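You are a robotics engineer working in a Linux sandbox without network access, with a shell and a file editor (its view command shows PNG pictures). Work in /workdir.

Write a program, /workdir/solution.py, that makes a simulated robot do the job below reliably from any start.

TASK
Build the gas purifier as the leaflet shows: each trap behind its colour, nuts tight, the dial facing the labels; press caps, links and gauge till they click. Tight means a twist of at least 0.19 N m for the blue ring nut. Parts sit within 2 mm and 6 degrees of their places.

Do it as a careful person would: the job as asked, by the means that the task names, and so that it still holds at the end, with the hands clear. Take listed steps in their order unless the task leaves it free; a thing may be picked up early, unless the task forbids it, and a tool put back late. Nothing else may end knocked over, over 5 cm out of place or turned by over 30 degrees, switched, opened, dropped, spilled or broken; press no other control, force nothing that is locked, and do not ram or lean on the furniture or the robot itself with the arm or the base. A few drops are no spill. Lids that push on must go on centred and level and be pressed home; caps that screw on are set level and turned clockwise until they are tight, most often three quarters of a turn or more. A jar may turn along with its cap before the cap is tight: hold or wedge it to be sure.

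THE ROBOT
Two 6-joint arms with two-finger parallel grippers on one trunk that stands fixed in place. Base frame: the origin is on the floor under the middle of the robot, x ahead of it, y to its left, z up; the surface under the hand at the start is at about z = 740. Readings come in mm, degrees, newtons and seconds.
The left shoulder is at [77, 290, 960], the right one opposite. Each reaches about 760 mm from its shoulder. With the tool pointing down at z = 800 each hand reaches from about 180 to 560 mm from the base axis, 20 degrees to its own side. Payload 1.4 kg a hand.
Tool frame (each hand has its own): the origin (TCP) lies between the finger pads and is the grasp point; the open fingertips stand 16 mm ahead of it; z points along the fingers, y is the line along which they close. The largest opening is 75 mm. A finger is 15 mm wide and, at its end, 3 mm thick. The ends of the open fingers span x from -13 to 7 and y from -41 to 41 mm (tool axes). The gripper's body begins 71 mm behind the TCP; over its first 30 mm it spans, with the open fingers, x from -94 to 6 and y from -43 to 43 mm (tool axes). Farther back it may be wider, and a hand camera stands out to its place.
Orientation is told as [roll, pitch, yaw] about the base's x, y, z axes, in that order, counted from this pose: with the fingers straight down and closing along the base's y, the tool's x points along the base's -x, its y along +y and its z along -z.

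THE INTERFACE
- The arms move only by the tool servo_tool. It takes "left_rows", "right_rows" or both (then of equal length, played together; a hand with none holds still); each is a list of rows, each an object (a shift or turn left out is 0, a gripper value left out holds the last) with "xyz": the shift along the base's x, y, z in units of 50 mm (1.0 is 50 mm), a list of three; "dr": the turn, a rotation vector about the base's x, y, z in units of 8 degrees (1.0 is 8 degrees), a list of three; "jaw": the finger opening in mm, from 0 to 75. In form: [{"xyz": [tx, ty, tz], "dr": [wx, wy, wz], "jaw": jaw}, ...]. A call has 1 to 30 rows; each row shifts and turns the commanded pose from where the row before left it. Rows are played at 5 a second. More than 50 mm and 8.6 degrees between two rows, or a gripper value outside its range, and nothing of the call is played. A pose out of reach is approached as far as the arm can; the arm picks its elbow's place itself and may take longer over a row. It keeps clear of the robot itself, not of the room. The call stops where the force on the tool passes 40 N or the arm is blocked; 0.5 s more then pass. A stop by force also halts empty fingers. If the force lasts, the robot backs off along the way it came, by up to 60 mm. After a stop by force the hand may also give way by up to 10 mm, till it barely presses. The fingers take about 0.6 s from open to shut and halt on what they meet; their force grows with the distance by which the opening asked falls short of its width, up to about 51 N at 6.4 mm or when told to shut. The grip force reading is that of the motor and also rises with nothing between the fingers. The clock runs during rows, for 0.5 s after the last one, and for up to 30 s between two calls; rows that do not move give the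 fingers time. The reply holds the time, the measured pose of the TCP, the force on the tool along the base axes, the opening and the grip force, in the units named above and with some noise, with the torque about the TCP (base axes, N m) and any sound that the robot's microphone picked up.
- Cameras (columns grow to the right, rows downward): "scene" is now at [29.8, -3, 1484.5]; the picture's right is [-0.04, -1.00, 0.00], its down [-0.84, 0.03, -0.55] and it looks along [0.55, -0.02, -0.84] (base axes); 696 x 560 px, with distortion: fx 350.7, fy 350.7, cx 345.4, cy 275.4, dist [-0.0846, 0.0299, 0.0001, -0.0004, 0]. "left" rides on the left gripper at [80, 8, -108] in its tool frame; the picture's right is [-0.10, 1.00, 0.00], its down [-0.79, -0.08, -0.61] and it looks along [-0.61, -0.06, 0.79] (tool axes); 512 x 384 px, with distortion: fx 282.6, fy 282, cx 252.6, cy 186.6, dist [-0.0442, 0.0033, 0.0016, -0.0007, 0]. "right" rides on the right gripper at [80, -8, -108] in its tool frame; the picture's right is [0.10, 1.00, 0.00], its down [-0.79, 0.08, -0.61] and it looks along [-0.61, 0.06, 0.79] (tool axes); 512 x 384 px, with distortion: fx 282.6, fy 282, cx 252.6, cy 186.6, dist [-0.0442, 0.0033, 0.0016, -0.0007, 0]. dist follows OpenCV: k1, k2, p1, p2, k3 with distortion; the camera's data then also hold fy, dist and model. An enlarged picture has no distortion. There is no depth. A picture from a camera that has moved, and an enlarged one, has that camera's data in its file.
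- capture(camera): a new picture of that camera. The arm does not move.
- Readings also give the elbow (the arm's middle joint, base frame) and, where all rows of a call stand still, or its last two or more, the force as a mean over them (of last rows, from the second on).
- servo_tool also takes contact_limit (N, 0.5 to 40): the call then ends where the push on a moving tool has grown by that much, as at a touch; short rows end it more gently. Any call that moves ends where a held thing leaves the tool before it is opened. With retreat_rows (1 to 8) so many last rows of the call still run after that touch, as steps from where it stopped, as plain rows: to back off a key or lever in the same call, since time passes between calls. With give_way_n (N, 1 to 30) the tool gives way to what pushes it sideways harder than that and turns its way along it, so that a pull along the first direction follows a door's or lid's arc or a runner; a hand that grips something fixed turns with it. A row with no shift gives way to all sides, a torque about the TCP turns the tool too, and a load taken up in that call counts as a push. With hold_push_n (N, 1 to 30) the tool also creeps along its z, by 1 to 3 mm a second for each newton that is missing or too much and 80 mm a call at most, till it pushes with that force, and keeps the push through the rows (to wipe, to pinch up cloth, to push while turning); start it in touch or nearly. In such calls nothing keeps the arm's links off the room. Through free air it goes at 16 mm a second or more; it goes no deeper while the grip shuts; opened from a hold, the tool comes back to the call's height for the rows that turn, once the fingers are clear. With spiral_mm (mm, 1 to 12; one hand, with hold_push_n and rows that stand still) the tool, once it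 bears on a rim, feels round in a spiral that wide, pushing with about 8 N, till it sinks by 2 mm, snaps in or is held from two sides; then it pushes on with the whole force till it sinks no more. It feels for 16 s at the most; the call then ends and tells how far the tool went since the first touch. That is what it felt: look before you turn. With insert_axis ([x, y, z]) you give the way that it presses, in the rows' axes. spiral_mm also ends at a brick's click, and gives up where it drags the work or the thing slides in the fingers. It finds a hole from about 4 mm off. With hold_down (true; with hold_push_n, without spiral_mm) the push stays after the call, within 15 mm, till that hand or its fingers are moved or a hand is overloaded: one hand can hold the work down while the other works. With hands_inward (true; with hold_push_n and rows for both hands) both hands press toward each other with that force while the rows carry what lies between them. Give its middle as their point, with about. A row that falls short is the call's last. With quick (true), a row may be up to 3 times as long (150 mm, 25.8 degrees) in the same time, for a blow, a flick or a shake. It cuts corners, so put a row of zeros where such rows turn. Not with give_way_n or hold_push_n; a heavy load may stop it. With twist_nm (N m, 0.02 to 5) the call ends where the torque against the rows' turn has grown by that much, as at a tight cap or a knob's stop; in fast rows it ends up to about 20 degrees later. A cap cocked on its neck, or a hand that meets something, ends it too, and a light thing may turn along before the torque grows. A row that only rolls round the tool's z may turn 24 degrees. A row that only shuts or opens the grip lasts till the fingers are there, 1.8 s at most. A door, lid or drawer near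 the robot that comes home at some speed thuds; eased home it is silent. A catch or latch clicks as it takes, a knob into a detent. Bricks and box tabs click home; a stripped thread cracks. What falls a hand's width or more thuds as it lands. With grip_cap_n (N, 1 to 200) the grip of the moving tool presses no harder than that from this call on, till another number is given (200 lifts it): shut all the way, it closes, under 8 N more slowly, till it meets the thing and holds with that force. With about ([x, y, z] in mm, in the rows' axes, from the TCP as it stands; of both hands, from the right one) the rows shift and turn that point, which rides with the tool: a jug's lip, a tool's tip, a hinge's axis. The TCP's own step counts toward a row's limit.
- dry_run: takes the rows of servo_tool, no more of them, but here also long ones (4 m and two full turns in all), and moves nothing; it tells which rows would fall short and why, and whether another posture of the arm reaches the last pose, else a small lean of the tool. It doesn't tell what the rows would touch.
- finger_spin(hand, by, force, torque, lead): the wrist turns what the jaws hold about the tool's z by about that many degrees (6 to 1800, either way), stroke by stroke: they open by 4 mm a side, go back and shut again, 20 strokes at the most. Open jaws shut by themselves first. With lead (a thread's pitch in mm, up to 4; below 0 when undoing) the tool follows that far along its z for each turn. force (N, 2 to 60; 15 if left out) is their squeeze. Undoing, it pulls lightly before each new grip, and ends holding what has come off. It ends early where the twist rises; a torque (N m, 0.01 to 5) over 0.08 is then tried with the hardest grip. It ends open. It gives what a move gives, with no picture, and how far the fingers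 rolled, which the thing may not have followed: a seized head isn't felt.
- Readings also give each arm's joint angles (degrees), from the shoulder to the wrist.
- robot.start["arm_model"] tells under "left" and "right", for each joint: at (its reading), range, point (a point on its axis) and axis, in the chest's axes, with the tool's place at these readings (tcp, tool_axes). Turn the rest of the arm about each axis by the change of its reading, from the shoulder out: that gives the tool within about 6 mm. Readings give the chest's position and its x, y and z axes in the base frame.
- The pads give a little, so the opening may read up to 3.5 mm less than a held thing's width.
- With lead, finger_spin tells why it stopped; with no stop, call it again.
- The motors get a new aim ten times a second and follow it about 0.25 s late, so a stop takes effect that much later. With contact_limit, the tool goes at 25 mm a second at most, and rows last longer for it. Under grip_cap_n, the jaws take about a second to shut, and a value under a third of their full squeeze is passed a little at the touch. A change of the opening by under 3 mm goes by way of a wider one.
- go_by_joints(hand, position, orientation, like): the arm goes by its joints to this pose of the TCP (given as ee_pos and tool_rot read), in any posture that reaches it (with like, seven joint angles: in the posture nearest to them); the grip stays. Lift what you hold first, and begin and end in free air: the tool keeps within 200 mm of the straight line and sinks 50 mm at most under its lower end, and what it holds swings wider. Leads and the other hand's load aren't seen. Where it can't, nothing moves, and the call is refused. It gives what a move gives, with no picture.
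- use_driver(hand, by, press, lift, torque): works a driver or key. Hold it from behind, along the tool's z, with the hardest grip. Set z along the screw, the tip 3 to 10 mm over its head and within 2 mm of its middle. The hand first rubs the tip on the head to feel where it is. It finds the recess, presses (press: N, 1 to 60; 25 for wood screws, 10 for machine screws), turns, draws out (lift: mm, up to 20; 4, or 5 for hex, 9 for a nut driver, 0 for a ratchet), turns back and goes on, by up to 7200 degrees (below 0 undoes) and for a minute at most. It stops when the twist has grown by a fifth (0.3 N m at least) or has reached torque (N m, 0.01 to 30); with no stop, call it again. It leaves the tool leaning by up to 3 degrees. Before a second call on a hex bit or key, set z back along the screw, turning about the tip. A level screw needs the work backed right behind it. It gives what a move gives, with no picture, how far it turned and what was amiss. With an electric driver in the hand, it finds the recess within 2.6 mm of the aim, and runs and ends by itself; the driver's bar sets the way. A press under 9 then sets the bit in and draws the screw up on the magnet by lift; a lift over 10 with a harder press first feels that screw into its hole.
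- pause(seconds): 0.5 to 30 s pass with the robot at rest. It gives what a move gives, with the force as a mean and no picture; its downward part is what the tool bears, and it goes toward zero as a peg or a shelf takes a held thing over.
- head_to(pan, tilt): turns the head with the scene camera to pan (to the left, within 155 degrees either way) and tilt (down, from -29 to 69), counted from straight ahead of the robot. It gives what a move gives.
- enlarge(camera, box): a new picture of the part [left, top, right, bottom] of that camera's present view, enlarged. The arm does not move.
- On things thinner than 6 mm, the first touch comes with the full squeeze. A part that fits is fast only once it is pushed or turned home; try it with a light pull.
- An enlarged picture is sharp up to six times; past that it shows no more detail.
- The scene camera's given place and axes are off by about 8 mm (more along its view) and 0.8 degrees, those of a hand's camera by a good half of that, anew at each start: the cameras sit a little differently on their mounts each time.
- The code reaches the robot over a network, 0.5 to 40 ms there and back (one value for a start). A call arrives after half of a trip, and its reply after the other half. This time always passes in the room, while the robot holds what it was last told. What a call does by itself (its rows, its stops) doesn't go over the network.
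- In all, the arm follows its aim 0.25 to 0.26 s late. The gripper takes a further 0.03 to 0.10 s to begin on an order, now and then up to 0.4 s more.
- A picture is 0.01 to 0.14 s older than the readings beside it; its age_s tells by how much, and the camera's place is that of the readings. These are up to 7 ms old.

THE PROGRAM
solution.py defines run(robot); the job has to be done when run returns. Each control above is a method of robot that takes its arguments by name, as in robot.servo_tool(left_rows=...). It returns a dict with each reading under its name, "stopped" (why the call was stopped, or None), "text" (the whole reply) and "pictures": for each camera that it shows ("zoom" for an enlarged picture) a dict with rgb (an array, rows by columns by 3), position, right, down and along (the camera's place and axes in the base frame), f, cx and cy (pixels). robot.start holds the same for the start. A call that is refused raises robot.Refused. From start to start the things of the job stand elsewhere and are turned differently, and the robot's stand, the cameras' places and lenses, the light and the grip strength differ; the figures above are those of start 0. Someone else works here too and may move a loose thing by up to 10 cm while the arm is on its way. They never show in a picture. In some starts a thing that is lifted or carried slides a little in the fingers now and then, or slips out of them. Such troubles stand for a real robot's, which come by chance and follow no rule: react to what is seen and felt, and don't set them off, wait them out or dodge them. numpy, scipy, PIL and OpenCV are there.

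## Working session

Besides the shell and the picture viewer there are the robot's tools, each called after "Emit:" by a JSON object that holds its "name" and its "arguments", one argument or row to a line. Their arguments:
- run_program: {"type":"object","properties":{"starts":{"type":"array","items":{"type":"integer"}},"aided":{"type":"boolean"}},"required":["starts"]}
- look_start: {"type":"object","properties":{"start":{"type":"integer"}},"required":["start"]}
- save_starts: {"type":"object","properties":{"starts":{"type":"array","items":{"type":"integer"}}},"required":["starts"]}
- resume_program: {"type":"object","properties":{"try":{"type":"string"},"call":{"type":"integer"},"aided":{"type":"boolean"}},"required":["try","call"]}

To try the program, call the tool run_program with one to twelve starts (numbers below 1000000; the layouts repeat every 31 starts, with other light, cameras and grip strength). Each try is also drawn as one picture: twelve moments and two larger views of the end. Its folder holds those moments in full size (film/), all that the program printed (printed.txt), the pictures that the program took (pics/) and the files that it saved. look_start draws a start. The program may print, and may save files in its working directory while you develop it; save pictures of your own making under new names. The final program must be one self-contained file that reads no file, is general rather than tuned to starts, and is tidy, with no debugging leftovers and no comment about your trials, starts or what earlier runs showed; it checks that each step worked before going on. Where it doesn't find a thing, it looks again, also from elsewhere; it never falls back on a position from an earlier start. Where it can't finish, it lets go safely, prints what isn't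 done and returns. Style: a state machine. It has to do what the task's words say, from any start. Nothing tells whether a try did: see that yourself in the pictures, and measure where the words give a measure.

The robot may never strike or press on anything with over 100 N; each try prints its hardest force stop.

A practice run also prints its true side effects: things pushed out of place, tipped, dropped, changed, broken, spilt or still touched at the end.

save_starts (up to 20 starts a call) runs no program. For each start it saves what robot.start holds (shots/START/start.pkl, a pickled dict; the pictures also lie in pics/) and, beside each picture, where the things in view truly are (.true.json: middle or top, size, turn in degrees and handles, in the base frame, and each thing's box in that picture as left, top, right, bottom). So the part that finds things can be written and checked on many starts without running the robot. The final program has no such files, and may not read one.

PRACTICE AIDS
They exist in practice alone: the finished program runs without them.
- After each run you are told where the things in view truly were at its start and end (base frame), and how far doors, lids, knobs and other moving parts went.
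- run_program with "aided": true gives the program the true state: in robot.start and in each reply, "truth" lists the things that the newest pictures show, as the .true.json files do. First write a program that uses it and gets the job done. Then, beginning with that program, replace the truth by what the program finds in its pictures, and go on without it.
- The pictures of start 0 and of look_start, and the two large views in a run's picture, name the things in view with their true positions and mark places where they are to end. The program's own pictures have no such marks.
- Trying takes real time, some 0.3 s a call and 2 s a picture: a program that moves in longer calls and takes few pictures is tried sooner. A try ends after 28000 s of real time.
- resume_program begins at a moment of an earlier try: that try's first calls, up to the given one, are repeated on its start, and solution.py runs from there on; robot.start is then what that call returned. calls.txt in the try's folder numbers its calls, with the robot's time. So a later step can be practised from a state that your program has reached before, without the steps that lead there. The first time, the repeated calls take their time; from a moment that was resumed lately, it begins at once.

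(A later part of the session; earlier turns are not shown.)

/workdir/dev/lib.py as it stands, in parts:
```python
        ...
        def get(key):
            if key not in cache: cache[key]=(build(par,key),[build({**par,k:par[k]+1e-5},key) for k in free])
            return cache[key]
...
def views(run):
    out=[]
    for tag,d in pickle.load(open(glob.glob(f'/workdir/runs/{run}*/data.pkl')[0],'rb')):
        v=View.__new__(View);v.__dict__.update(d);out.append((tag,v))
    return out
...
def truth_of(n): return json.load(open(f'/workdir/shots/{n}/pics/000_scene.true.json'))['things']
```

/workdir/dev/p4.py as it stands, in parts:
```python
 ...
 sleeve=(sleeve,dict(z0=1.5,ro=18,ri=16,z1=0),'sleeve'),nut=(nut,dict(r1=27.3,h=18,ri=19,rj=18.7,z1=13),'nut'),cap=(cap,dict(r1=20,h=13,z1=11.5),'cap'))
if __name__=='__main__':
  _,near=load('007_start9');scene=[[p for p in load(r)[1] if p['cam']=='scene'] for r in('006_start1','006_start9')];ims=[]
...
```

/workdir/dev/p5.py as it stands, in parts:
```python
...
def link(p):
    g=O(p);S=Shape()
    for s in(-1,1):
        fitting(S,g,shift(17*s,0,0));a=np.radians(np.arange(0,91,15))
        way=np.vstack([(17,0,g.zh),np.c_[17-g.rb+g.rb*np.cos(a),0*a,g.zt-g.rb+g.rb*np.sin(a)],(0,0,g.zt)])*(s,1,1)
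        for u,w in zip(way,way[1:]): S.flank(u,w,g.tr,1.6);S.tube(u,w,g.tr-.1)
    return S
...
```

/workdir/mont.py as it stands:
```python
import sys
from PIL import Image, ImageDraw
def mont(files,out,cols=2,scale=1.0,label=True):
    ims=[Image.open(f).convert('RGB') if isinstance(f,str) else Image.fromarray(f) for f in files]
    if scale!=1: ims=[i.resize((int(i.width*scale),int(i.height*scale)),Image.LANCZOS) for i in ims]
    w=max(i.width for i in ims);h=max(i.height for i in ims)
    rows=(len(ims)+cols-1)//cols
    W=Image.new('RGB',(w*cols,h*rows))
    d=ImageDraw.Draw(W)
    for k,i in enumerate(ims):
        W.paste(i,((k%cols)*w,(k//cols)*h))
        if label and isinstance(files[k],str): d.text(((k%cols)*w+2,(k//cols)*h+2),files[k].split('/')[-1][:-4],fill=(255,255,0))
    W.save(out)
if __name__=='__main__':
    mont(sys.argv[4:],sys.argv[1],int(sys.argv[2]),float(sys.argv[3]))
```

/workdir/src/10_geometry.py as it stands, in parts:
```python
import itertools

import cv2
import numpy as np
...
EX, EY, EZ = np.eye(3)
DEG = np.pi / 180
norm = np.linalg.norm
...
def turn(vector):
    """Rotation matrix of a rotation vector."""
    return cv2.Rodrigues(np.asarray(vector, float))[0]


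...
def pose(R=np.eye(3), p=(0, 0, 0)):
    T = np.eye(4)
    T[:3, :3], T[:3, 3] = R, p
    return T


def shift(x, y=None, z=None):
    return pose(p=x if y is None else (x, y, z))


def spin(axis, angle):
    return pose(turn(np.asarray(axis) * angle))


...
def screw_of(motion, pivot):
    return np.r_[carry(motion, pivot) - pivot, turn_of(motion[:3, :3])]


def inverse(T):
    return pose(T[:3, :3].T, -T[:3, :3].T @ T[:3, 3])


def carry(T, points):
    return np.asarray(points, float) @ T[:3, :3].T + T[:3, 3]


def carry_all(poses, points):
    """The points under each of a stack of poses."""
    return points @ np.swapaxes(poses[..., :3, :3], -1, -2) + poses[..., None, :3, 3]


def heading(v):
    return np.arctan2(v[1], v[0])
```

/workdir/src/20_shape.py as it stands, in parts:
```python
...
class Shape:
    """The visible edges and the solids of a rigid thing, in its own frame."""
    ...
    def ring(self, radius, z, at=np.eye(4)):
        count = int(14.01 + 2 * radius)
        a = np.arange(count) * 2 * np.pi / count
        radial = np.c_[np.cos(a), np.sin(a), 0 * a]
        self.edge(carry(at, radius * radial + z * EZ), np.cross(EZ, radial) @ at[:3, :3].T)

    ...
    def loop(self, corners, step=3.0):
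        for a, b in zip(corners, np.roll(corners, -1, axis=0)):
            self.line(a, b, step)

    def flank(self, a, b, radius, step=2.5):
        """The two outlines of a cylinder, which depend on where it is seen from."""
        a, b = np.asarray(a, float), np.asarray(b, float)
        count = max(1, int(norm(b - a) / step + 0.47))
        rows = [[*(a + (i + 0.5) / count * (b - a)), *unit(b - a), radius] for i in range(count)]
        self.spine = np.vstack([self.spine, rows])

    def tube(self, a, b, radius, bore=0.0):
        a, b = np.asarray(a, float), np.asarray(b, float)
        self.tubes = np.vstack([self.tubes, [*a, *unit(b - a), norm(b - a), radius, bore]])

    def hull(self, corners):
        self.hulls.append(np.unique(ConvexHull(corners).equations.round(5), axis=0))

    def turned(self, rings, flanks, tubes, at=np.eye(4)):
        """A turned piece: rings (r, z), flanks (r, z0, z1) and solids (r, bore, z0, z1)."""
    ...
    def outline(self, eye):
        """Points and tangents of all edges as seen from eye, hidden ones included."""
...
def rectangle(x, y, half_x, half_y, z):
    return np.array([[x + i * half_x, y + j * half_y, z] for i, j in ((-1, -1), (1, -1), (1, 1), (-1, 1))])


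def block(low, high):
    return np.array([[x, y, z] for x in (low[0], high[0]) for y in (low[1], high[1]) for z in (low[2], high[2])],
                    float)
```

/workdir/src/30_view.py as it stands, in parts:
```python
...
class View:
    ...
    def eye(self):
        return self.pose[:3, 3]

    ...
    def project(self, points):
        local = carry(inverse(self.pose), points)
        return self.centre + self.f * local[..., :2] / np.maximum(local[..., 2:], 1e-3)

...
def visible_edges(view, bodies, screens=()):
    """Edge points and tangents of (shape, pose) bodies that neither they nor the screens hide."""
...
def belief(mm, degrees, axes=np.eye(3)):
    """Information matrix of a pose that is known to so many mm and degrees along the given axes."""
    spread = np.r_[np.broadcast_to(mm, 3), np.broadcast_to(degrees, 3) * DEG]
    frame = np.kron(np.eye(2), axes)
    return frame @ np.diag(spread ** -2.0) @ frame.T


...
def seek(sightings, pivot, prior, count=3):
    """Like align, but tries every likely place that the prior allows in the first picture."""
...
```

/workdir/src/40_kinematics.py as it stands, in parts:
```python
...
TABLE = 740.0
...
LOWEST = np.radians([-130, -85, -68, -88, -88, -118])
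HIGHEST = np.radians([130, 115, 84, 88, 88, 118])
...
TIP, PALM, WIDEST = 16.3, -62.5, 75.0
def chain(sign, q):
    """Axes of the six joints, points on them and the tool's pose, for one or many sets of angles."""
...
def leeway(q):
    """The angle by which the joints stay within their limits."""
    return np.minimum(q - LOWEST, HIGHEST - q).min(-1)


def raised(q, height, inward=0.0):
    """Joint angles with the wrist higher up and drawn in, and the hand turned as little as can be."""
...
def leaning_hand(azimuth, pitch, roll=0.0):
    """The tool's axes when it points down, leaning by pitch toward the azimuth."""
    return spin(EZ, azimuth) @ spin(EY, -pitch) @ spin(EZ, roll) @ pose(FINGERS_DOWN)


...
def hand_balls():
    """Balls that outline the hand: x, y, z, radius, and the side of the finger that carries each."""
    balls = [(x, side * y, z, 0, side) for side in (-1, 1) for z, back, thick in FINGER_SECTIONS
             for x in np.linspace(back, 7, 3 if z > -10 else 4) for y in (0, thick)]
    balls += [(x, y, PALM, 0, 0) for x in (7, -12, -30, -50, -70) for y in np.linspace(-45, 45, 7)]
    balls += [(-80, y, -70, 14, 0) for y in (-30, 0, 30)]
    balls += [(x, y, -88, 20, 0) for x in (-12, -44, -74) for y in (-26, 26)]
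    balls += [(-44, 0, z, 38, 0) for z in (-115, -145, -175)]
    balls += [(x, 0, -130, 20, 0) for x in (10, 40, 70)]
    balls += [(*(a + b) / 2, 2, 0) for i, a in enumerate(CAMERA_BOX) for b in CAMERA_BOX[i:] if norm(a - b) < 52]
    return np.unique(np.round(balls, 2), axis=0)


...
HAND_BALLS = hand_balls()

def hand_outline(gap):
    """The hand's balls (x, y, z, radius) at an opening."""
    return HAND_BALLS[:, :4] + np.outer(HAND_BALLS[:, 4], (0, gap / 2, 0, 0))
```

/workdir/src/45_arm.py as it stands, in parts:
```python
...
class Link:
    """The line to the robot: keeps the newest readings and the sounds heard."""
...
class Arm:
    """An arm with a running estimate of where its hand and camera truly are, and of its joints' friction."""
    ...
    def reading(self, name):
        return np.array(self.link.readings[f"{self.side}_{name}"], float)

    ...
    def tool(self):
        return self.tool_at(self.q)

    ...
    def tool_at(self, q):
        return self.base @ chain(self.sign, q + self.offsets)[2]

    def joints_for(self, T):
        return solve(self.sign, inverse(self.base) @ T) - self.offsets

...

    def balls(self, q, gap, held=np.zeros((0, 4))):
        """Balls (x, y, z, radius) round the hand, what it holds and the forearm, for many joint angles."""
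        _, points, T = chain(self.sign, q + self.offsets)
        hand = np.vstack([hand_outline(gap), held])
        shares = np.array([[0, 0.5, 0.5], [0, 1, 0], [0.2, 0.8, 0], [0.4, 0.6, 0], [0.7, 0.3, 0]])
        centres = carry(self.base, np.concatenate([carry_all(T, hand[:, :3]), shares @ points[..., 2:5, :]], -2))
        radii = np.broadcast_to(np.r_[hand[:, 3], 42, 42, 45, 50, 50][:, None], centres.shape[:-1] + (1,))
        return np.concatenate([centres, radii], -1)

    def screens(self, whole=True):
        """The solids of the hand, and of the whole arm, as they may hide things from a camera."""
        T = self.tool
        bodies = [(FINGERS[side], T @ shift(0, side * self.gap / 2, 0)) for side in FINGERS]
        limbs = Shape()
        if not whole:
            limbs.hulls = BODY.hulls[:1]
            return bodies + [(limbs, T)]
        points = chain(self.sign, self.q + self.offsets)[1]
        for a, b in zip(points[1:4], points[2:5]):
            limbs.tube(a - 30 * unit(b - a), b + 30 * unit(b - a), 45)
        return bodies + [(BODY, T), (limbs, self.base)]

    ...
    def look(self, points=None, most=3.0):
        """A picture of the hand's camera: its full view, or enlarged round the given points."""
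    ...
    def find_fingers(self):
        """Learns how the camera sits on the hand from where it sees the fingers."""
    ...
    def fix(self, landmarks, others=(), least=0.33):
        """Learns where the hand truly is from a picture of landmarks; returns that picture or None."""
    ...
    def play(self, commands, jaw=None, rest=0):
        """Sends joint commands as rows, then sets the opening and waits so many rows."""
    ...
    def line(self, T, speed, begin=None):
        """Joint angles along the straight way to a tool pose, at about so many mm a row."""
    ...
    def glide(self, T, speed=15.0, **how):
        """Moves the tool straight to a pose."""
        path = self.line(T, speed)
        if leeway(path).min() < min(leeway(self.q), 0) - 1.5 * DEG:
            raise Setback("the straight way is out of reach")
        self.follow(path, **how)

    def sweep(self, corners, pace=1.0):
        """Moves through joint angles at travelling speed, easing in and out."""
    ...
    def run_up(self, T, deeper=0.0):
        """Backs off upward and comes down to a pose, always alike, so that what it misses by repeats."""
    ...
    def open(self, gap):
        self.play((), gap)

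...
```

View /workdir/pics/a.png

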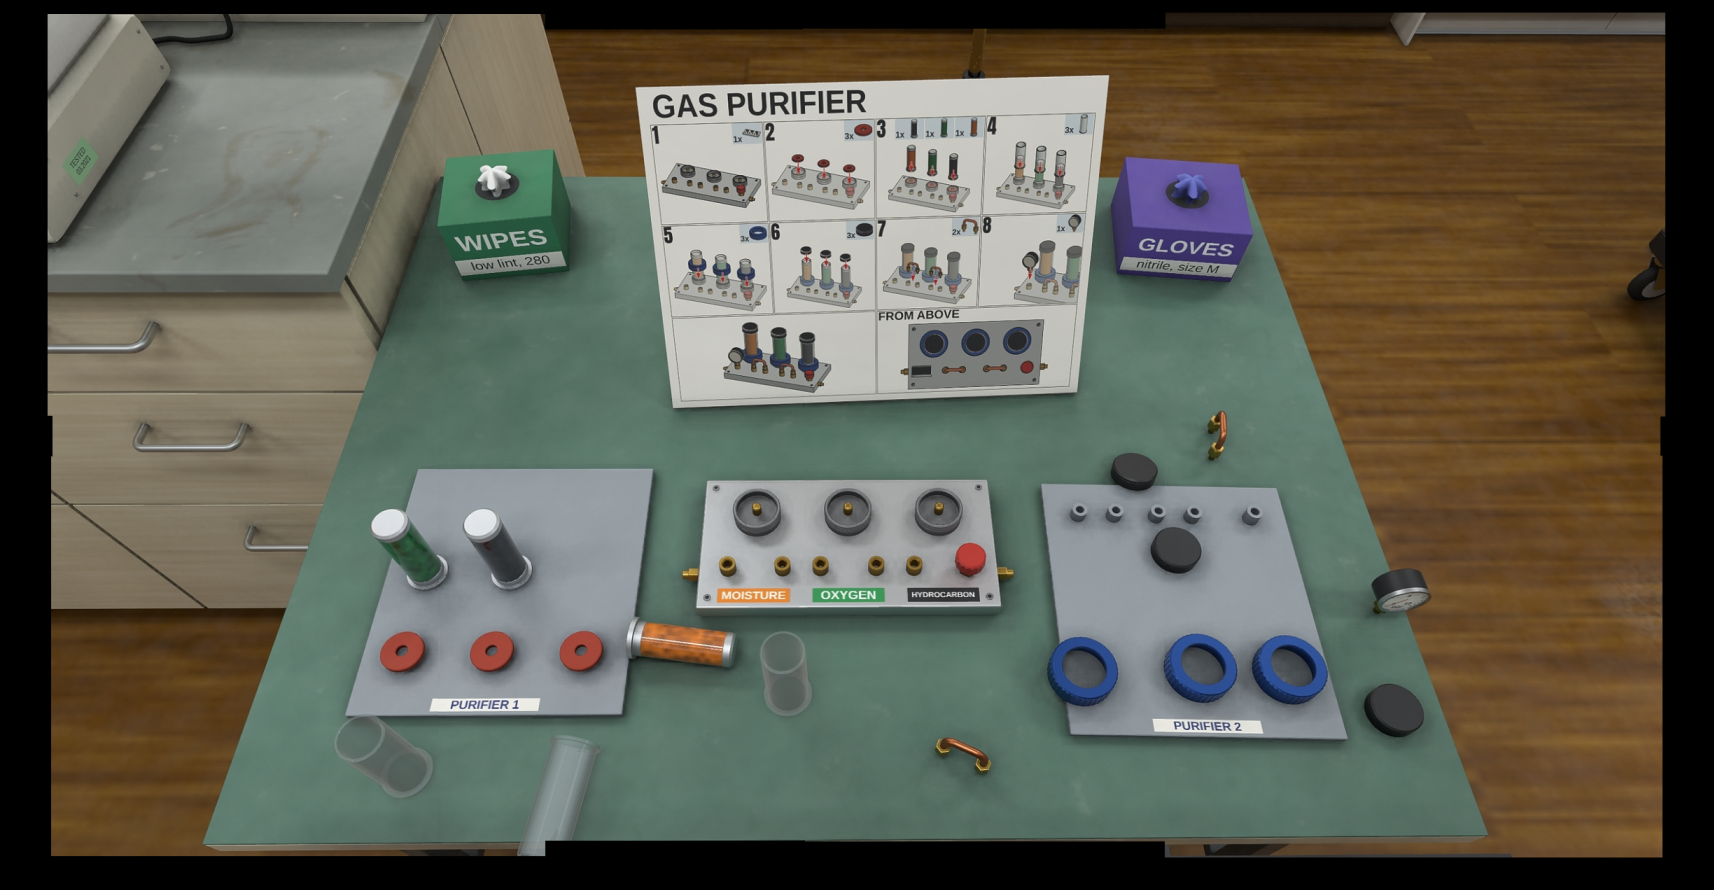

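```bash
cd /workdir; cat > src/50_things.py <<'EOF'


# ---------------------------------------------------------------- the things of the job

SOCKETS = [(x, 26.0) for x in (-84.0, 0.0, 84.0)]
PORTS = [(x, -30.0) for x in (-108.0, -59.0, -25.0, 25.0, 59.0)]
KNOB = (108.0, -30.0)
HOLDERS = [(86, 83.3), (86, 49.5), (86, 8.8), (86, -25.2), (88, -81)]
PLATE_TOP, RIM, BOARD_TOP = 21.8, 36.0, 8.0


def drum(radius, z0, z1, at=np.eye(4)):
    """A solid to keep clear of: its pose, the half sides of its core, its rounding and its half height."""
    return at @ shift(0, 0, (z0 + z1) / 2), 0.0, 0.0, radius, (z1 - z0) / 2


def slab(half_x, half_y, z0, z1, at=np.eye(4)):
    return at @ shift(0, 0, (z0 + z1) / 2), half_x, half_y, 0.0, (z1 - z0) / 2


def pinch(point, pad, pitch, closing=np.eye(4)):
    """The tool's pose on a thing: the pad's point lies on its point, and the hand leans about the closing line."""
    return shift(point) @ closing @ leaning_hand(0, pitch) @ shift(-np.asarray(pad, float))


class Kind:
    """A kind of thing: how it looks, the room it takes, and the grasps (pose, width, cost) that hold it."""

    def __init__(self, name, shape, solids, grasps=(), symmetry=1, colour=None):
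        self.name, self.shape, self.solids, self.colour = name, shape, solids, colour
        self.grasps, self.widths, self.costs = (np.array([grasp[i] for grasp in grasps]) for i in range(3))
        self.turns = np.array([spin(EZ, 2 * np.pi * i / symmetry) for i in range(symmetry)])
        self.round = symmetry > 2
        self.skin = np.vstack([shape.outline(1e4 * axis)[0] for axis in np.eye(3)])
        self.corners = self.skin[ConvexHull(self.skin).vertices]
        self.height = self.corners[:, 2].max()
        self.middle = self.height / 2 * EZ
        self.radius = norm(self.corners - self.middle, axis=1).max()


class Thing:
    def __init__(self, kind, T):
        self.kind, self.pose = kind, T

    @property
    def body(self):
        return self.kind.shape, self.pose

    @property
    def solids(self):
        return [(self.pose @ at, *size) for at, *size in self.kind.solids]

    @property
    def middle(self):
        return carry(self.pose, self.kind.middle)

    @property
    def corners(self):
        return carry(self.pose, self.kind.corners)


PITCHES = np.radians([-135, -90, -70, -58, -48, -38, -28, -15, 0, 8, 16, 24, 31, 38, 44, 49, 54, 62, 90, 132])


def rim_grasps(width, middle, rise, depth):
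    """Grasps across a flat round thing, nearer to the face that the hand comes from."""
    return [(pinch((middle + rise * np.sign(np.cos(pitch).round(3))) * EZ, (1, 0, depth), pitch), width, 0.0)
            for pitch in PITCHES]


def tube_grasps(width):
    return [(pinch((45 + 28 * np.cos(pitch)) * EZ, (-1, 0, 3 + 5 * abs(np.sin(pitch))), pitch), width, 0.0)
            for pitch in PITCHES]


def tip_grasps(width, lowest):
    """Grasps with the very ends of the fingers, which come down to a height on the thing."""
    grasps = []
    for pitch in PITCHES[np.abs(PITCHES) < 55 * DEG]:
        T = pinch((0, 0, 0), (1 + 3.5 * np.sin(pitch), 0, 13), pitch)
        grasps.append((shift(0, 0, lowest - carry(T, [(7, 0, TIP), (-4, 0, TIP)])[:, 2].min()) @ T, width, 0.0))
    return grasps


def plate_kind():
    shape = Shape()
    shape.loop(rectangle(0, 0, 134.4, 67.7, PLATE_TOP), 8)
    shape.hull(block((-134.4, -67.7, 0), (134.4, 67.7, PLATE_TOP)))
    for x, y in SOCKETS:
        shape.turned([(21, RIM), (19.5, RIM), (21.6, PLATE_TOP), (18.5, 27.7), (3, 40)], [(21.6, 22, RIM), (4.1, 28, 38)],
                     [(21.2, 18.7, 27, 34), (21.2, 19.9, 27, RIM), (21.3, 0, 22, 27.7), (4.1, 0, 27.7, 39)], shift(x, y, 0))
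        shape.loop(rectangle(x, -56, 31.8, 7, PLATE_TOP), 4)
    for x, y in PORTS:
        shape.turned([(7, 33), (4.2, 33), (7, PLATE_TOP)], [(7, 22, 33)], [(7, 0, 22, 33)], shift(x, y, 0))
    shape.turned([(13, 46)], [], [(13.5, 0, 34, 46), (9, 0, 22, 34)], shift(*KNOB, 0))
    for corner in rectangle(0, 0, 125.2, 58.1, 0):
        shape.ring(3, PLATE_TOP, shift(corner))
    solids = [slab(135, 68, 0, 22), slab(151, 8, 0, 20, shift(0, -30, 0)), drum(16, 22, 49, shift(*KNOB, 0))]
    solids += [drum(7, 22, 33, shift(*port, 0)) for port in PORTS]
    return Kind("plate", shape, solids)


def board_kind(holders):
    shape = Shape()
    shape.loop(rectangle(0, 0, 125, 114.6, BOARD_TOP), 8)
    shape.loop(rectangle(-117, 0, 5.8, 45, BOARD_TOP), 4)
    for x, y in holders:
        shape.turned([(6, 19)], [(6, 8, 19)], [(6, 0, 8, 19)], shift(x, y, 0))
    shape.hull(block((-125, -114.6, 0), (125, 114.6, BOARD_TOP)))
    return Kind("board", shape, [slab(125, 115, 0, BOARD_TOP)] + [drum(6, 8, 19, shift(*xy, 0)) for xy in holders])


def add_fitting(shape, at, across, top):
    """A pin below a hexagon."""
    shape.turned([(2.7, 0)], [(3, 1, 9.5)], [(3, 0, 0.8, 9.5), (2.7, 0, 0, 1)], at)
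    a = np.radians(np.arange(30, 390, 60))
    low, high = (carry(at, np.c_[across * np.cos(a), across * np.sin(a), z + 0 * a]) for z in (9.5, top))
    shape.loop(low, 2)
    shape.loop(high, 2)
    shape.hull(np.vstack([low, high]))
    for p, q in zip(low, high):
        shape.line(p, q, 1.7)


def link_kind():
    shape = Shape()
    a = np.radians(np.arange(0, 91, 15))
    for side in (-1, 1):
        add_fitting(shape, shift(17 * side, 0, 0), 6.4, 20)
        way = np.vstack([(17, 0, 20), np.c_[8 + 9 * np.cos(a), 0 * a, 27.5 + 9 * np.sin(a)], (0, 0, 36.5)]) * (side, 1, 1)
        for p, q in zip(way, way[1:]):
            shape.flank(p, q, 3.05, 1.2)
            shape.tube(p, q, 2.95)
    grasps = [(pinch((0, 0, 17.5), (1 + 3.5 * np.sin(2 * pitch), 0, 12), pitch, spin(EZ, np.pi / 2)), 45, 0.3)
              for pitch in PITCHES]
    grasps += [(pinch((0, 0, 36.5), (0.5, 0, 11), pitch, spin(EX, lean)), 6, 0.3 * pitch ** 2 + lean ** 2)
               for pitch in np.radians([-30, -15, 0, 15, 30, 45]) for lean in np.radians([-45, -30, -15, 0, 15, 30, 45])]
    return Kind("link", shape, [slab(22.5, 6.4, 0, 20), slab(20, 3, 20, 39.5)], grasps, 2, "copper")


def gauge_kind():
    shape = Shape()
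    add_fitting(shape, np.eye(4), 7.3, 19)
    case = shift(0, 0, 43) @ spin(EX, np.pi / 2)
    shape.turned([(18.3, -11), (19.9, 7.7), (19.9, 11.7), (18, 11.7)], [(19.8, -9.5, 7.7)],
                 [(18.3, 0, -11, 7.7), (19.8, 0, -9.5, 11.7)], case)
    grasps = [(pinch((0, 0, 43 + rise * np.cos(pitch)), (0, 0, 9), pitch, spin(EZ, closing + half)), width, 0.0)
              for closing, width, rise in ((0, 22.7, 6), (np.pi / 2, 39.6, 0)) for half in (0, np.pi) for pitch in PITCHES]
    return Kind("gauge", shape, [drum(7.3, 0, 24), drum(20, -11, 11.7, case)], grasps, 1, "black")


def trap_kind(colour):
    shape = Shape().turned([(18, 0), (18, 3), (15, 3), (14.75, 8.6), (15, 82), (15, 88), (13, 90)],
                           [(14.75, 8.6, 82), (15, 82, 88)],
                           [(18, 0, 0, 3), (14.75, 0, 0, 88), (15, 0, 82, 88), (13, 0, 80, 90)])
    return Kind(f"{colour} trap", shape, [drum(18, 0, 3), drum(15, 0, 90)], tube_grasps(30), 36, colour)


PLATE, LINK, GAUGE = plate_kind(), link_kind(), gauge_kind()
BOARDS = board_kind([]), board_kind(HOLDERS)
TRAPS = {colour: trap_kind(colour) for colour in ("orange", "green", "black")}
SEAL = Kind("seal", Shape().turned([(17.3, 5), (4.8, 5), (18, 0.4)], [(18, 0.5, 4.5)], [(18, 4.8, 0, 4.7)]),
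            [drum(18, 0, 5)], tip_grasps(36, 0.8), 36, "red")
SLEEVE = Kind("sleeve", Shape(clear=True).turned([(20.5, 1.5), (18, 90), (15.5, 90), (15.5, 0)], [(18, 4, 90)], []),
              [drum(20.5, 0, 3), drum(18, 0, 90)], tube_grasps(36), 36)
NUT = Kind("nut", Shape().turned([(27.8, 0), (26.7, 18), (18.5, 18), (18.5, 10)], [(27.8, 1, 17)],
                                 [(27.6, 23, 0, 17), (26.7, 18.5, 10, 18)]),
           [drum(28, 0, 18)], rim_grasps(56, 9, 3, 11), 36, "blue")
CAP = Kind("cap", Shape().turned([(21.5, 0), (20.1, 13), (21.5, 11.5)], [(21.5, 1, 11)],
                                 [(21.5, 0, 0, 11.5), (20.1, 0, 0, 13)]),
           [drum(21.5, 0, 13)], tip_grasps(43, 3), 36, "black")
SOCKET = Kind("socket", Shape().turned([(21.6, 22), (21.6, RIM)], [], []), [drum(21.6, 22, RIM)], tip_grasps(43, 25.5), 36)
EOF
cat > src/55_plan.py <<'EOF'


# ---------------------------------------------------------------- planning

def clearance(balls, solids, enough=40.0):
    """The least distance between each set of balls (x, y, z, radius) and the solids."""
    flat = balls.reshape(-1, 4).astype(np.float32)
    least = np.full(len(flat), enough, np.float32)
    low, high = flat[:, :3] - flat[:, 3:] - enough, flat[:, :3] + flat[:, 3:] + enough
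    all_low, all_high = low.min(0, initial=np.inf), high.max(0, initial=-np.inf)
    for T, half_x, half_y, rounding, half_z in solids:
        span = np.abs(T[:3, :3]) @ (half_x + rounding, half_y + rounding, half_z)
        first, last = T[:3, 3] - span, T[:3, 3] + span
        if (first > all_high).any() or (last < all_low).any():
            continue
        near = np.flatnonzero((low[:, 2] < last[2]) & (low[:, 0] < last[0]) & (high[:, 0] > first[0])
                              & (low[:, 1] < last[1]) & (high[:, 1] > first[1]))
        x, y, z = (np.abs(carry(inverse(T), flat[near, :3])) - (half_x, half_y, half_z)).T
        side = np.hypot(np.maximum(x, 0), np.maximum(y, 0)) + np.minimum(np.maximum(x, y), 0) - rounding
        gap = np.hypot(np.maximum(side, 0), np.maximum(z, 0)) + np.minimum(np.maximum(side, z), 0)
        least[near] = np.minimum(least[near], gap - flat[near, 3])
    return least.reshape(balls.shape[:-1]).min(-1, initial=enough)


class Room:
    """What a hand has to keep clear of: floors, which it may come close to, and all other solids."""

    def __init__(self, floors, solids):
        self.floors, self.solids = floors, solids

    def costs(self, arm, tools, gaps, rise):
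        """How awkward each tool pose is, with the way straight up from it; infinite where it can't be taken."""
        levels = np.linspace(0, rise, 2 + int(rise / 60))
        q = arm.joints_for(np.array([shift(0, 0, level) @ tools for level in levels]))
        slack = leeway(q).min(0)
        costs = np.full(slack.shape, np.inf)
        able = slack > 2 * DEG
        q, slack, tools = q[:, able], slack[able], tools[able]
        balls = arm.balls(q, np.broadcast_to(gaps, able.shape)[able])
        above, beside = clearance(balls[0], self.floors, 2), clearance(balls, self.solids, 14).min(0)
        costs[able] = (np.where((above > 0) & (beside > 0.5), 0, np.inf) + 3 * (1 - beside / 14) ** 2
                       + (np.arccos(np.clip(-tools[:, 2, 2], -1, 1)) / (40 * DEG)) ** 2
                       + 2 * np.maximum(1 - slack / (14 * DEG), 0) ** 2 + 0.3 * q[0, :, 4] ** 2 + 0.1 * q[0, :, 5] ** 2)
        return costs

    def holds(self, arm, kind, T, rise, spare):
        """For each grasp, the least cost of holding a thing at a pose, and the tool's pose for it."""
        tools = T @ kind.turns[:, None] @ kind.grasps
        costs = self.costs(arm, tools, np.minimum(kind.widths + spare, WIDEST), rise) + kind.costs
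        best = costs.argmin(0), np.arange(costs.shape[1])
        return costs[best], tools[best]
EOF
python3 - <<'EOF'
import re
p='/workdir/src/45_arm.py';s=open(p).read()
a=s.index('    def balls(');b=s.index('    def screens(')
s=s[:a]+'''    def balls(self, q, gap, held=np.zeros((0, 3))):
        """Balls (x, y, z, radius) round the hand, the points that it holds and the forearm, for many postures."""
        _, points, T = chain(self.sign, q + self.offsets)
        T = self.base @ T
        hand = np.vstack([HAND_BALLS, np.c_[held, np.zeros((len(held), 2))]])
        opened = hand[:, 4:] * (np.asarray(gap)[..., None] / 2 * T[..., :3, 1])[..., None, :]
        shares = np.array([[0, 0.5, 0.5], [0, 1, 0], [0.2, 0.8, 0], [0.4, 0.6, 0], [0.7, 0.3, 0]])
        centres = np.concatenate([carry_all(T, hand[:, :3]) + opened, shares @ carry(self.base, points[..., 2:5, :])], -2)
        radii = np.broadcast_to(np.r_[hand[:, 3], 42, 42, 45, 50, 50][:, None], centres.shape[:-1] + (1,))
        return np.concatenate([centres, radii], -1)

'''+s[b:]
open(p,'w').write(s)
p='/workdir/src/40_kinematics.py';s=open(p).read()
s=s[:s.index('\n\ndef hand_outline')]
s=s.replace("    return np.unique(np.round(balls, 2), axis=0)","""    balls = np.unique(np.round(balls, 2), axis=0)
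    balls[:, 3] += 0.03 * norm(balls[:, :3] - (0, 0, TIP), axis=1)
    return balls""").replace("Balls that outline the hand: x","Balls that outline the hand with a margin: x")
open(p,'w').write(s)
p='/workdir/src/10_geometry.py';s=open(p).read();open(p,'w').write(s.replace("import itertools\n\n",""))
EOF
cat > dev/f1.py <<'EOF'
from lib import *
import time
class FakeArm(Arm):
    def __init__(s,side): s.side=side;s.sign=1 if side=='left' else -1;s.base=np.eye(4);s.offsets=np.zeros(6)
arms=[FakeArm('left'),FakeArm('right')]
def pitch_of(T): return np.arccos(-T[2,2])/DEG
def report(P):
    plate=Thing(PLATE,P);done=[];out=[]
    def room(extra=()): return Room([slab(2000,2000,0,TABLE)],plate.solids+[s for t in done for s in t.solids]+list(extra))
    def job(kind,at,up,rise):
        s=''
        for a in arms:
            c,T=room().holds(a,kind,P@shift(0,0,up)@at,rise,9);i=c.argmin();s+='--' if not np.isfinite(c[i]) else '%02d'%pitch_of(T[i]);s+='/'
        out.append(s[:-1]);done.append(Thing(kind,P@at))
    for kind,z,up,rise in((SEAL,28,8,30),(TRAPS['green'],33,0,35),(SLEEVE,36,0,110),(NUT,29,20,100),(CAP,116,0,35)):
        for xy in SOCKETS:
            n=len(done);own=[t for t in done if norm(t.pose[:2,3]-carry(P,(*xy,0))[:2])<1]
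            if kind is not NUT: done[:]=[t for t in done if t not in own]
            job(kind,shift(*xy,z),up,rise)
            if kind is not NUT: done+=own
            else:
                nut=done.pop();best=(0,)
                for a in arms:
                    tools=P@shift(*xy,z)@np.array([spin(EZ,k*5*DEG) for k in range(72)])[:,None]@NUT.grasps
                    ok=np.isfinite(room().costs(a,tools,66,1))
                    for g in range(ok.shape[1]):
                        r=max(map(len,''.join('x' if v else ' ' for v in np.r_[ok[:,g],ok[:,g]]).split(' ')))
                        best=max(best,(5*(r-1),a.side[0],round(PITCHES[g]/DEG)))
                out[-1]+='(%s)'%''.join(map(str,best));done.append(nut)
        out.append('|')
        if kind not in(SEAL,NUT): del out[-4:]
    for x in(-42,42): job(LINK,shift(x,-30,23.5),0,30)
    job(GAUGE,shift(-108,-30,23.5),0,30)
    return ' '.join(out)
if __name__=='__main__':
  t0=time.time()
  for n in range(31):
    t=truth_of(n);p=t[0];sx=min(x['centre'][0] for x in t if 'seal' in x['name'])
    print(n,[int(v) for v in p['centre'][:2]+[p['yaw'],sx-150]],report(pose(turn(EZ*p['yaw']*DEG),p['centre'][:2]+[740])))
  print(time.time()-t0,len(HAND_BALLS))
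EOF
cd dev; python3 f1.py
```

```text
Traceback (most recent call last):
  File "/workdir/dev/f1.py", line 1, in <module>
    from lib import *
  File "/workdir/dev/lib.py", line 5, in <module>
    for _f in sorted(glob.glob('/workdir/src/[0-9]*.py')): exec(compile(open(_f).read(),_f,'exec'))
                                                           ~~~~^^^^^^^^^^^^^^^^^^^^^^^^^^^^^^^^^^^^
  File "/workdir/src/50_things.py", line 160, in <module>
    BOARDS = board_kind([]), board_kind(HOLDERS)
             ~~~~~~~~~~^^^^
  File "/workdir/src/50_things.py", line 110, in board_kind
    return Kind("board", shape, [slab(125, 115, 0, BOARD_TOP)] + [drum(6, 8, 19, shift(*xy, 0)) for xy in holders])
  File "/workdir/src/50_things.py", line 35, in __init__
    self.corners = self.skin[ConvexHull(self.skin).vertices]
                             ~~~~~~~~~~^^^^^^^^^^^
  File "scipy/spatial/_qhull.pyx", line 2492, in scipy.spatial._qhull.ConvexHull.__init__
  File "scipy/spatial/_qhull.pyx", line 356, in scipy.spatial._qhull._Qhull.__init__
scipy.spatial._qhull.QhullError: QH6154 Qhull precision error: Initial simplex is flat (facet 1 is coplanar with the interior point)

While executing:  | qhull i Qt
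Options selected for Qhull 2020.2.r 2020/08/31:
  run-id 918312135  incidence  Qtriangulate  _pre-merge  _zero-centrum
  _max-width 2.5e+02  Error-roundoff 1.7e-13  _one-merge 1.2e-12
  _near-inside 6.1e-12  Visible-distance 3.5e-13  U-max-coplanar 3.5e-13
  Width-outside 6.9e-13  _wide-facet 2.1e-12  _maxoutside 1.4e-12

The input to qhull appears to be less than 3 dimensional, or a
computation has overflowed.

Qhull could not construct a clearly convex simplex from points:
- p60(v4): 1.2e+02 1.1e+02     8
- p0(v3): -1.2e+02 -1.1e+02     8
- p31(v2): 1.2e+02 -1.1e+02     8
- p91(v1): -1.2e+02 1.1e+02     8

The center point is coplanar with a facet, or a vertex is coplanar
with a neighboring facet.  The maximum round off error for
computing distances is 1.7e-13.  The center point, facets and distances
to the center point are as follows:

center point        0        0        8

facet p0 p31 p91 distance=    0
facet p60 p31 p91 distance=    0
facet p60 p0 p91 distance=    0
facet p60 p0 p31 distance=    0

These points either have a maximum or minimum x-coordinate, or
they maximize the determinant for k coordinates.  Trial points
are first selected from points that maximize a coordinate.

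The min and max coordinates for each dimension are:
  0:      -125       125  difference=  250
  1:    -114.6     114.6  difference= 229.2
  2:         8         8  difference=    0

If the input should be full dimensional, you have several options that
may determine an initial simplex:
  - use 'QJ'  to joggle the input and make it full dimensional
  - use 'QbB' to scale the points to the unit cube
  - use 'QR0' to randomly rotate the input for different maximum points
  - use 'Qs'  to search all points for the initial simplex
  - use 'En'  to specify a maximum roundoff error less than 1.7e-13.
  - trace execution with 'T3' to see the determinant for each point.

If the input is lower dimensional:
  - use 'QJ' to joggle the input and make it full dimensional
  - use 'Qbk:0Bk:0' to delete coordinate k from the input.  You should
    pick the coordinate with the least range.  The hull will have the
    correct topology.
  - determine the flat containing the points, rotate the points
    into a coordinate plane, and delete the other coordinates.
  - add one or more points to make the input full dimensional.
```

```bash
cd /workdir; sed -i 's/ConvexHull(self.skin).vertices/ConvexHull(self.skin, qhull_options="QJ").vertices/' src/50_things.py; cd dev; python3 f1.py 2>&1 | tail -33
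```

```text
0 [530, -13, -90, 303] 24/38 30/24 38/16 | 38/49(120l54) 38/38(40r54) 54/38(115r49) | 14/21 21/14 24/38
1 [566, 91, -89, 303] 24/-- 24/44 31/38 | 38/--(110l54) 31/54(40l54) 44/38(100r49) | 15/41 15/33 24/--
2 [451, 69, -177, 253] 16/31 00/16 00/00 | 31/31(40l54) 16/31(40r54) 00/16(155r49) | 15/46 15/16 15/--
3 [553, 71, 3, 303] 00/24 15/38 30/-- | 15/38(170l54) 27/54(35l54) 62/--(10l54) | 15/21 46/41 00/24
4 [513, -7, -85, 253] 15/30 24/24 38/16 | 38/44(130l54) 30/30(40r54) 54/38(115r49) | 14/14 21/14 24/30
5 [467, 28, -42, 303] 00/15 07/24 24/24 | 15/38(185l49) 15/38(40r54) 30/38(75r54) | 14/14 21/14 00/24
6 [510, 100, -90, 253] 07/49 15/38 24/24 | 15/62(120l54) 30/49(40l54) 38/38(115r49) | 14/33 14/21 24/--
7 [386, 15, 16, 203] 00/00 00/00 00/15 | 00/15(160r54) 15/15(40r54) 15/30(65l54) | 21/14 07/14 00/24
8 [541, 41, -90, 303] 15/44 24/30 30/24 | 38/54(115l54) 30/44(40r54) 44/38(110r49) | 14/33 21/14 24/54
9 [413, 55, -176, 253] 15/24 00/08 00/00 | 15/30(50l54) 15/16(40r54) 00/16(150r49) | 14/46 14/07 24/--
10 [490, -59, 90, 253] 31/00 15/00 07/15 | 49/15(130r54) 30/15(40r54) 16/27(140l49) | --/07 --/15 --/07
11 [408, -36, 165, 253] 24/00 08/00 00/00 | 31/16(60r54) 16/16(40r54) 15/00(160l49) | 21/07 14/21 38/15
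12 [510, 50, -90, 253] 07/44 15/31 30/24 | 15/54(125l54) 30/38(40r54) 38/38(120r49) | 14/21 14/14 24/49
13 [560, -100, -90, 303] 38/30 44/24 --/15 | 38/38(110l54) 54/38(40r54) --/38(105r49) | 33/14 41/14 24/24
14 [510, 50, -90, 253] 07/44 15/31 30/24 | 15/54(125l54) 30/38(40r54) 38/38(120r49) | 14/21 14/14 24/49
15 [460, 0, -90, 203] 07/24 15/16 24/07 | 15/31(135l54) 30/31(40r54) 30/15(135r49) | 14/14 14/14 24/24
16 [544, 30, -87, 303] 15/44 24/30 38/24 | 38/54(120l54) 38/44(40r54) 49/38(105r49) | 14/29 21/14 24/44
17 [561, -57, -85, 303] 30/38 38/31 54/24 | 38/44(120l54) 54/38(40r54) 62/38(100r49) | 21/14 33/14 24/30
18 [593, -9, -87, 353] 30/49 38/38 49/31 | 38/54(105l54) 49/44(40r54) 62/38(95r54) | 21/33 33/21 24/44
19 [572, -57, -90, 253] 30/38 44/31 54/24 | 38/49(105l54) 54/38(40r54) 62/38(100r49) | 21/21 33/14 24/38
20 [524, -59, -88, 253] 24/30 30/24 44/16 | 38/38(125l54) 44/30(40r54) 62/38(115r49) | 21/14 33/14 24/24
21 [501, 31, 95, 253] 24/08 08/16 00/24 | 31/16(135r54) 16/31(40r54) 16/31(135l49) | --/-- 16/-- --/15
22 [430, 29, 179, 203] 16/24 00/08 00/00 | 31/27(40r54) 15/16(40r54) 15/16(150r49) | 14/46 14/07 24/--
23 [560, -50, -90, 303] 30/38 38/30 49/24 | 38/44(110l54) 49/38(40r54) 62/38(105r49) | 21/21 33/14 24/38
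24 [540, 69, -171, 353] 38/49 24/30 07/15 | 54/--(20l54) 31/54(40l54) 15/38(160r49) | 21/-- 14/46 --/--
25 [501, -79, 19, 303] 16/00 24/07 30/24 | 38/15(185r49) 30/15(40l54) 44/30(40l54) | --/14 --/21 48/00
26 [570, 39, -90, 303] 24/49 30/38 38/30 | 38/62(110l54) 38/49(40r54) 49/38(100r49) | 14/33 21/21 24/62
27 [596, -17, -88, 353] 30/49 44/38 54/31 | 38/54(105l54) 49/44(40r54) 62/38(95r54) | 21/33 33/21 24/44
28 [464, -54, -145, 253] 31/24 24/00 24/00 | 38/31(65l54) 38/16(40l54) 38/16(180r49) | 15/21 15/15 24/--
29 [532, 133, -16, 303] 00/38 07/44 30/54 | 15/44(180l49) 15/54(30r54) 30/62(0) | 21/29 41/41 00/24
30 [488, -3, -90, 203] 07/31 24/15 30/07 | 15/44(130l54) 30/31(40r54) 44/15(130r49) | 14/14 14/14 24/30
16.408387184143066 202
```

```bash
cd /workdir; cat > dev/x8.py <<'EOF'

import pickle,time
np.set_printoptions(precision=2,suppress=True,linewidth=200)
_f=open('log.txt','w')
def log(*a): print(*a,file=_f,flush=True)
class Scene:
    def room(self,*without):
        floors=[slab(2000,2000,0,TABLE)]+[b.solids[0] for b in self.boards]
        return Room(floors,self.plate.solids+[s for b in self.boards for s in b.solids[1:]]+[s for t in self.loose+self.fitted if t not in without for s in t.solids])
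    def landmarks(self,*without): return [t.body for t in [self.plate]+self.boards+self.loose+self.fitted if t not in without]
    def under(self,T): return [t for t in self.fitted if norm(t.pose[:2,3]-T[:2,3])<5]
def travel(arm,room,goal,held=np.zeros((0,3))):
    begin=arm.q;ends=arm.tool_at(np.array([begin,goal]))[:,:3,3];best=None
    for level in (0,860,900,940,990):
        for inward in (0,70):
            corners=[raised(q,max(level-p[2],0),inward) for q,p in zip((begin,goal),ends)]+[goal]
            way=np.vstack([np.linspace(a,b,n) for a,b,n in zip([begin]+corners,corners,(5,24,5))])
            free=clearance(arm.balls(way,arm.gap,held),room.floors+room.solids)
            away=norm(arm.tool_at(way)[:,None,:3,3]-ends,axis=2)
            lack=np.max(np.minimum((free[[0,-1]]-3+0.1*away).min(1),22)-free)
            if best is None or lack<best[0]: best=lack,corners
            if lack<=0: return arm.sweep(corners)
    log('lack',best[0]);arm.sweep(best[1])
class X:
    def __init__(s,robot):
        s.link=Link(robot);s.arms=[Arm(s.link,x) for x in('left','right')];s.n=0;s.keep=[]
        sc=s.scene=Scene();tr=robot.start['truth'];sc.fitted=[];sc.loose=[]
        for t in tr:
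            T=pose(turn(EZ*t['yaw']*DEG),t['centre'][:2]+[t['foot_top_z'][0]]);n=t['name']
            k=PLATE if 'plate' in n else TRAPS[n.split()[0]] if 'trap' in n else next((k for k in(SEAL,SLEEVE,NUT,CAP) if k.name in n),None)
            if k is PLATE: sc.plate=Thing(k,T)
            elif k: sc.loose.append(Thing(k,T))
        sc.boards=[Thing(BOARDS[0],shift(475,355,740)),Thing(BOARDS[1],shift(475,-255,740))]
        sc.loose+=[Thing(LINK,shift(371,-82,740)@spin(EZ,-164*DEG)),Thing(LINK,shift(628,-164,740)@spin(EZ,-115*DEG)),Thing(GAUGE,shift(334,-295,740)@spin(EZ,GYAW*DEG))]
    def truth(s,T,kind):
        c=carry(T,kind.middle);ts=[t for t in s.link.readings.get('truth',[]) if kind.name.split()[-1] in t['name']]
        if not ts: return None
        t=min(ts,key=lambda t:norm(t['centre']-c));return 'true',(t['centre']-c).round(1),t['tilt'],t['yaw']
    def shot(s,v,tag,bodies=(),others=()):
        im=cv2.resize(v.rgb,None,fx=2,fy=2,interpolation=cv2.INTER_CUBIC)
        for u,w in (v.project(visible_edges(v,bodies,others)[0])+.5)*2-.5: cv2.circle(im,(int(u*16),int(w*16)),10,(255,255,0),-1,cv2.LINE_AA,4)
        cv2.imwrite(f'v{s.n:03d}_{tag}.jpg',im[...,::-1]);s.n+=1
    def calibrate(s,a):
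        sc=s.scene;log('fingers',a.find_fingers())
        for dx,el,az,d in((0,62,0,330),(0,45,-25*a.sign,260),(0,55,30*a.sign,260)):
            p=sc.plate.middle;az=heading(p-a.root)+az*DEG;el*=DEG;R=leaning_hand(az,np.pi/2-el-20*DEG)
            T=shift(p-d*np.array([np.cos(el)*np.cos(az),np.cos(el)*np.sin(az),-np.sin(el)])-carry(R,a.mount[:3,3]))@R
            travel(a,sc.room(),np.clip(a.joints_for(T),LOWEST+.08,HIGHEST-.08));log('fix',a.fix(sc.landmarks()) is not None,a.offsets/DEG)
    def plan(s,kind,goal,rise,arms=None,things=None):
        best=(np.inf,);sc=s.scene
        for a in arms or s.arms:
            c1,T1=sc.room(*(sc.under(goal) if kind is not NUT else ())).holds(a,kind,goal,rise,12)
            for t in things or sc.loose:
                if t.kind is kind:
                    c0,T0=sc.room(t).holds(a,kind,t.pose,40,16);c=c0+2*c1;i=c.argmin()
                    if c[i]<best[0]: best=c[i],a,t,i,T0[i],T1[i]
        log(kind.name,'plan',best[0],best[1].side,best[2].pose[:3,3],best[3],np.arccos(-best[4][2,2])/DEG);return best[1:]
    def fetch(s,a,t,i,T):
        sc=s.scene;G=inverse(t.pose)@T;w=t.kind.widths[i]
        for b in s.arms:
            if b is not a and norm(b.q-b.home)>.2: travel(b,sc.room(),b.home)
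        travel(a,sc.room(),a.joints_for(shift(0,0,40+max(0,t.corners[:,2].max()-T[2,3]-10))@T));a.open(min(75,w+16))
        v=a.fix(sc.landmarks());log(' fix',v is not None)
        v=a.look(t.middle+1.3*(t.corners-t.middle))
        f=seek([(v,*visible_edges(v,[t.body],sc.landmarks(t)))],t.middle,belief((3,3,1),(.3,.3,.1 if t.kind.round else 4)))
        log(' part',round(f.score,2),screw_of(f.motion,t.middle)[:3]);t.pose=f.motion@t.pose;T=t.pose@G;s.shot(v,'hover',[t.body])
        a.glide(T,10,rest=1);log(' miss',a.tool[:3,3]-T[:3,3])
        a.play((),0,1);H=inverse(a.tool)@t.pose;H[1,3]=inverse(G)[1,3];a.glide(shift(0,0,35)@T,10);log(' gap',a.gap);sc.loose.remove(t)
        return H
    def in_hand(s,a,kind,H):
        T=a.tool@H;m=carry(T,kind.middle);v=a.look(m+1.2*(carry(T,kind.corners)-m));tool=a.tool
        v.pose=tool@a.mount;v.screens=a.screens(False);T=tool@H
        f=seek([(v,*visible_edges(v,[(kind.shape,T)]))],carry(tool,(0,0,8)),belief((2.5,.5,2.5),(1,3,.5),tool[:3,:3]))
        H2=inverse(tool)@f.motion@T;d=screw_of(H2@inverse(H),np.array((0,0,8)));s.shot(v,'hand',[(kind.shape,f.motion@T)])
        log(' in hand',round(f.score,2),f.count,d[:3],d[3:]/DEG);return H2
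    def where(s,a,kind,H,goal,tag):
        v=a.fix(s.scene.landmarks(),[(kind.shape,a.tool@H)]);T=a.tool@H;d=screw_of(T@inverse(goal),goal[:3,3])
        if v: s.shot(v,tag,s.scene.landmarks()+[(kind.shape,T)])
        log(' ',tag,v is not None,d[:3],d[3:]/DEG,s.truth(T,kind),'F',a.reading('ft_force'),s.link.sounds);return d
    def insert(s,a,kind,H,goal,entry,sure):
        sc=s.scene;travel(a,sc.room(),a.joints_for(shift(0,0,entry+22)@goal@inverse(H)),carry(H,kind.corners));a.play((),rest=1)
        H=s.in_hand(a,kind,H);s.where(a,kind,H,goal,'hover');bias=np.zeros(3)
        for k in range(7):
            a.run_up(shift(bias+(entry+4)*EZ)@goal@inverse(H),4+sure+2.5 if k else 0);d=s.where(a,kind,H,goal,'peck')
            if d[2]<entry-sure: break
            bias[:2]-=(.8 if k==0 else .6)*d[:2]
            if k==0: bias[2]-=.7*(d[2]-entry-4)
        return H,bias
    def leave(s,a,kind,goal,up):
        a.play((),min(75,a.gap+13),1);a.glide(shift(0,0,up)@a.tool,10);s.scene.fitted.append(Thing(kind,goal));log(' left',s.truth(goal,kind),s.link.sounds,s.link.readings['time'])
        v=a.fix(s.scene.landmarks())
        if v: s.shot(v,'left',s.scene.landmarks())
    def simple(s,kind,xy,z,entry,sure,release,up):
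        goal=s.scene.plate.pose@shift(*xy,z);a,t,i,T0,T1=s.plan(kind,shift(0,0,release)@goal,entry+22-release)
        goal=shift(0,0,-release)@T1@inverse(kind.grasps[i]);a.aim=None
        H=s.fetch(a,t,i,T0);H,bias=s.insert(a,kind,H,goal,entry,sure)
        if entry-sure-release>8: a.glide(shift(bias+release*EZ)@goal@inverse(H),6,rest=1);s.where(a,kind,H,goal,'down')
        s.leave(a,kind,goal,up)
    def save(s,name):
        st=dict(arms=[{k:v for k,v in a.__dict__.items() if k!='link'} for a in s.arms],plate=s.scene.plate.pose,**{n:[(t.kind.name,t.pose) for t in getattr(s.scene,n)] for n in('loose','fitted')})
        pickle.dump(st,open(name+'.pkl','wb'));log('SAVED',name,s.link.readings['time'])
    def load(s,path):
        st=pickle.load(open(path,'rb'));K={k.name:k for k in(SEAL,SLEEVE,NUT,CAP,LINK,GAUGE,*TRAPS.values())}
        for a,d in zip(s.arms,st['arms']): a.__dict__.update(d)
        s.scene.plate=Thing(PLATE,st['plate'])
        for n in('loose','fitted'): setattr(s.scene,n,[Thing(K[k],T) for k,T in st[n]])
EOF
cat > dev/g3.py <<'EOF'
from lib import *
vs=[v for t,v in views('016') if t=='gauge'];r=[]
for a in range(0,360,15):
    T=shift(334,-295,740)@spin(EZ,a*DEG);f=seek([(v,*visible_edges(v,[(GAUGE.shape,T)])) for v in vs],T[:3,3],belief((4,4,1),(.3,.3,8)));T=f.motion@T;r.append((round(f.score,2),T[:3,3].round().tolist(),round(heading(T[:,0])/DEG)))
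print(sorted(r)[-3:])
EOF
cd dev; python3 g3.py
```

```text
[(0.36, [334.0, -294.0, 736.0], -169), (0.36, [334.0, -294.0, 736.0], -168), (0.36, [334.0, -293.0, 736.0], -168)]
```

```bash
cd /workdir; cat > dev/e8.py <<'EOF'
GYAW=-168
def run(robot):
    s=X(robot)
    for a in s.arms: a.sweep([a.home])
    for a in s.arms[::-1]: s.calibrate(a);travel(a,s.scene.room(),a.home)
    for xy in SOCKETS: s.simple(SEAL,xy,28,12,2.5,8,35)
    s.save('seals')
    for xy,k in zip(SOCKETS,TRAPS.values()): s.simple(k,xy,33,7,5.5,0,45)
    s.save('traps')
    for xy in SOCKETS: s.simple(SLEEVE,xy,36,87,4,2,45)
    s.save('sleeves')
EOF
cat src/[1-5]*.py dev/x8.py dev/e8.py > solution.py
```

```text
(no output)
```

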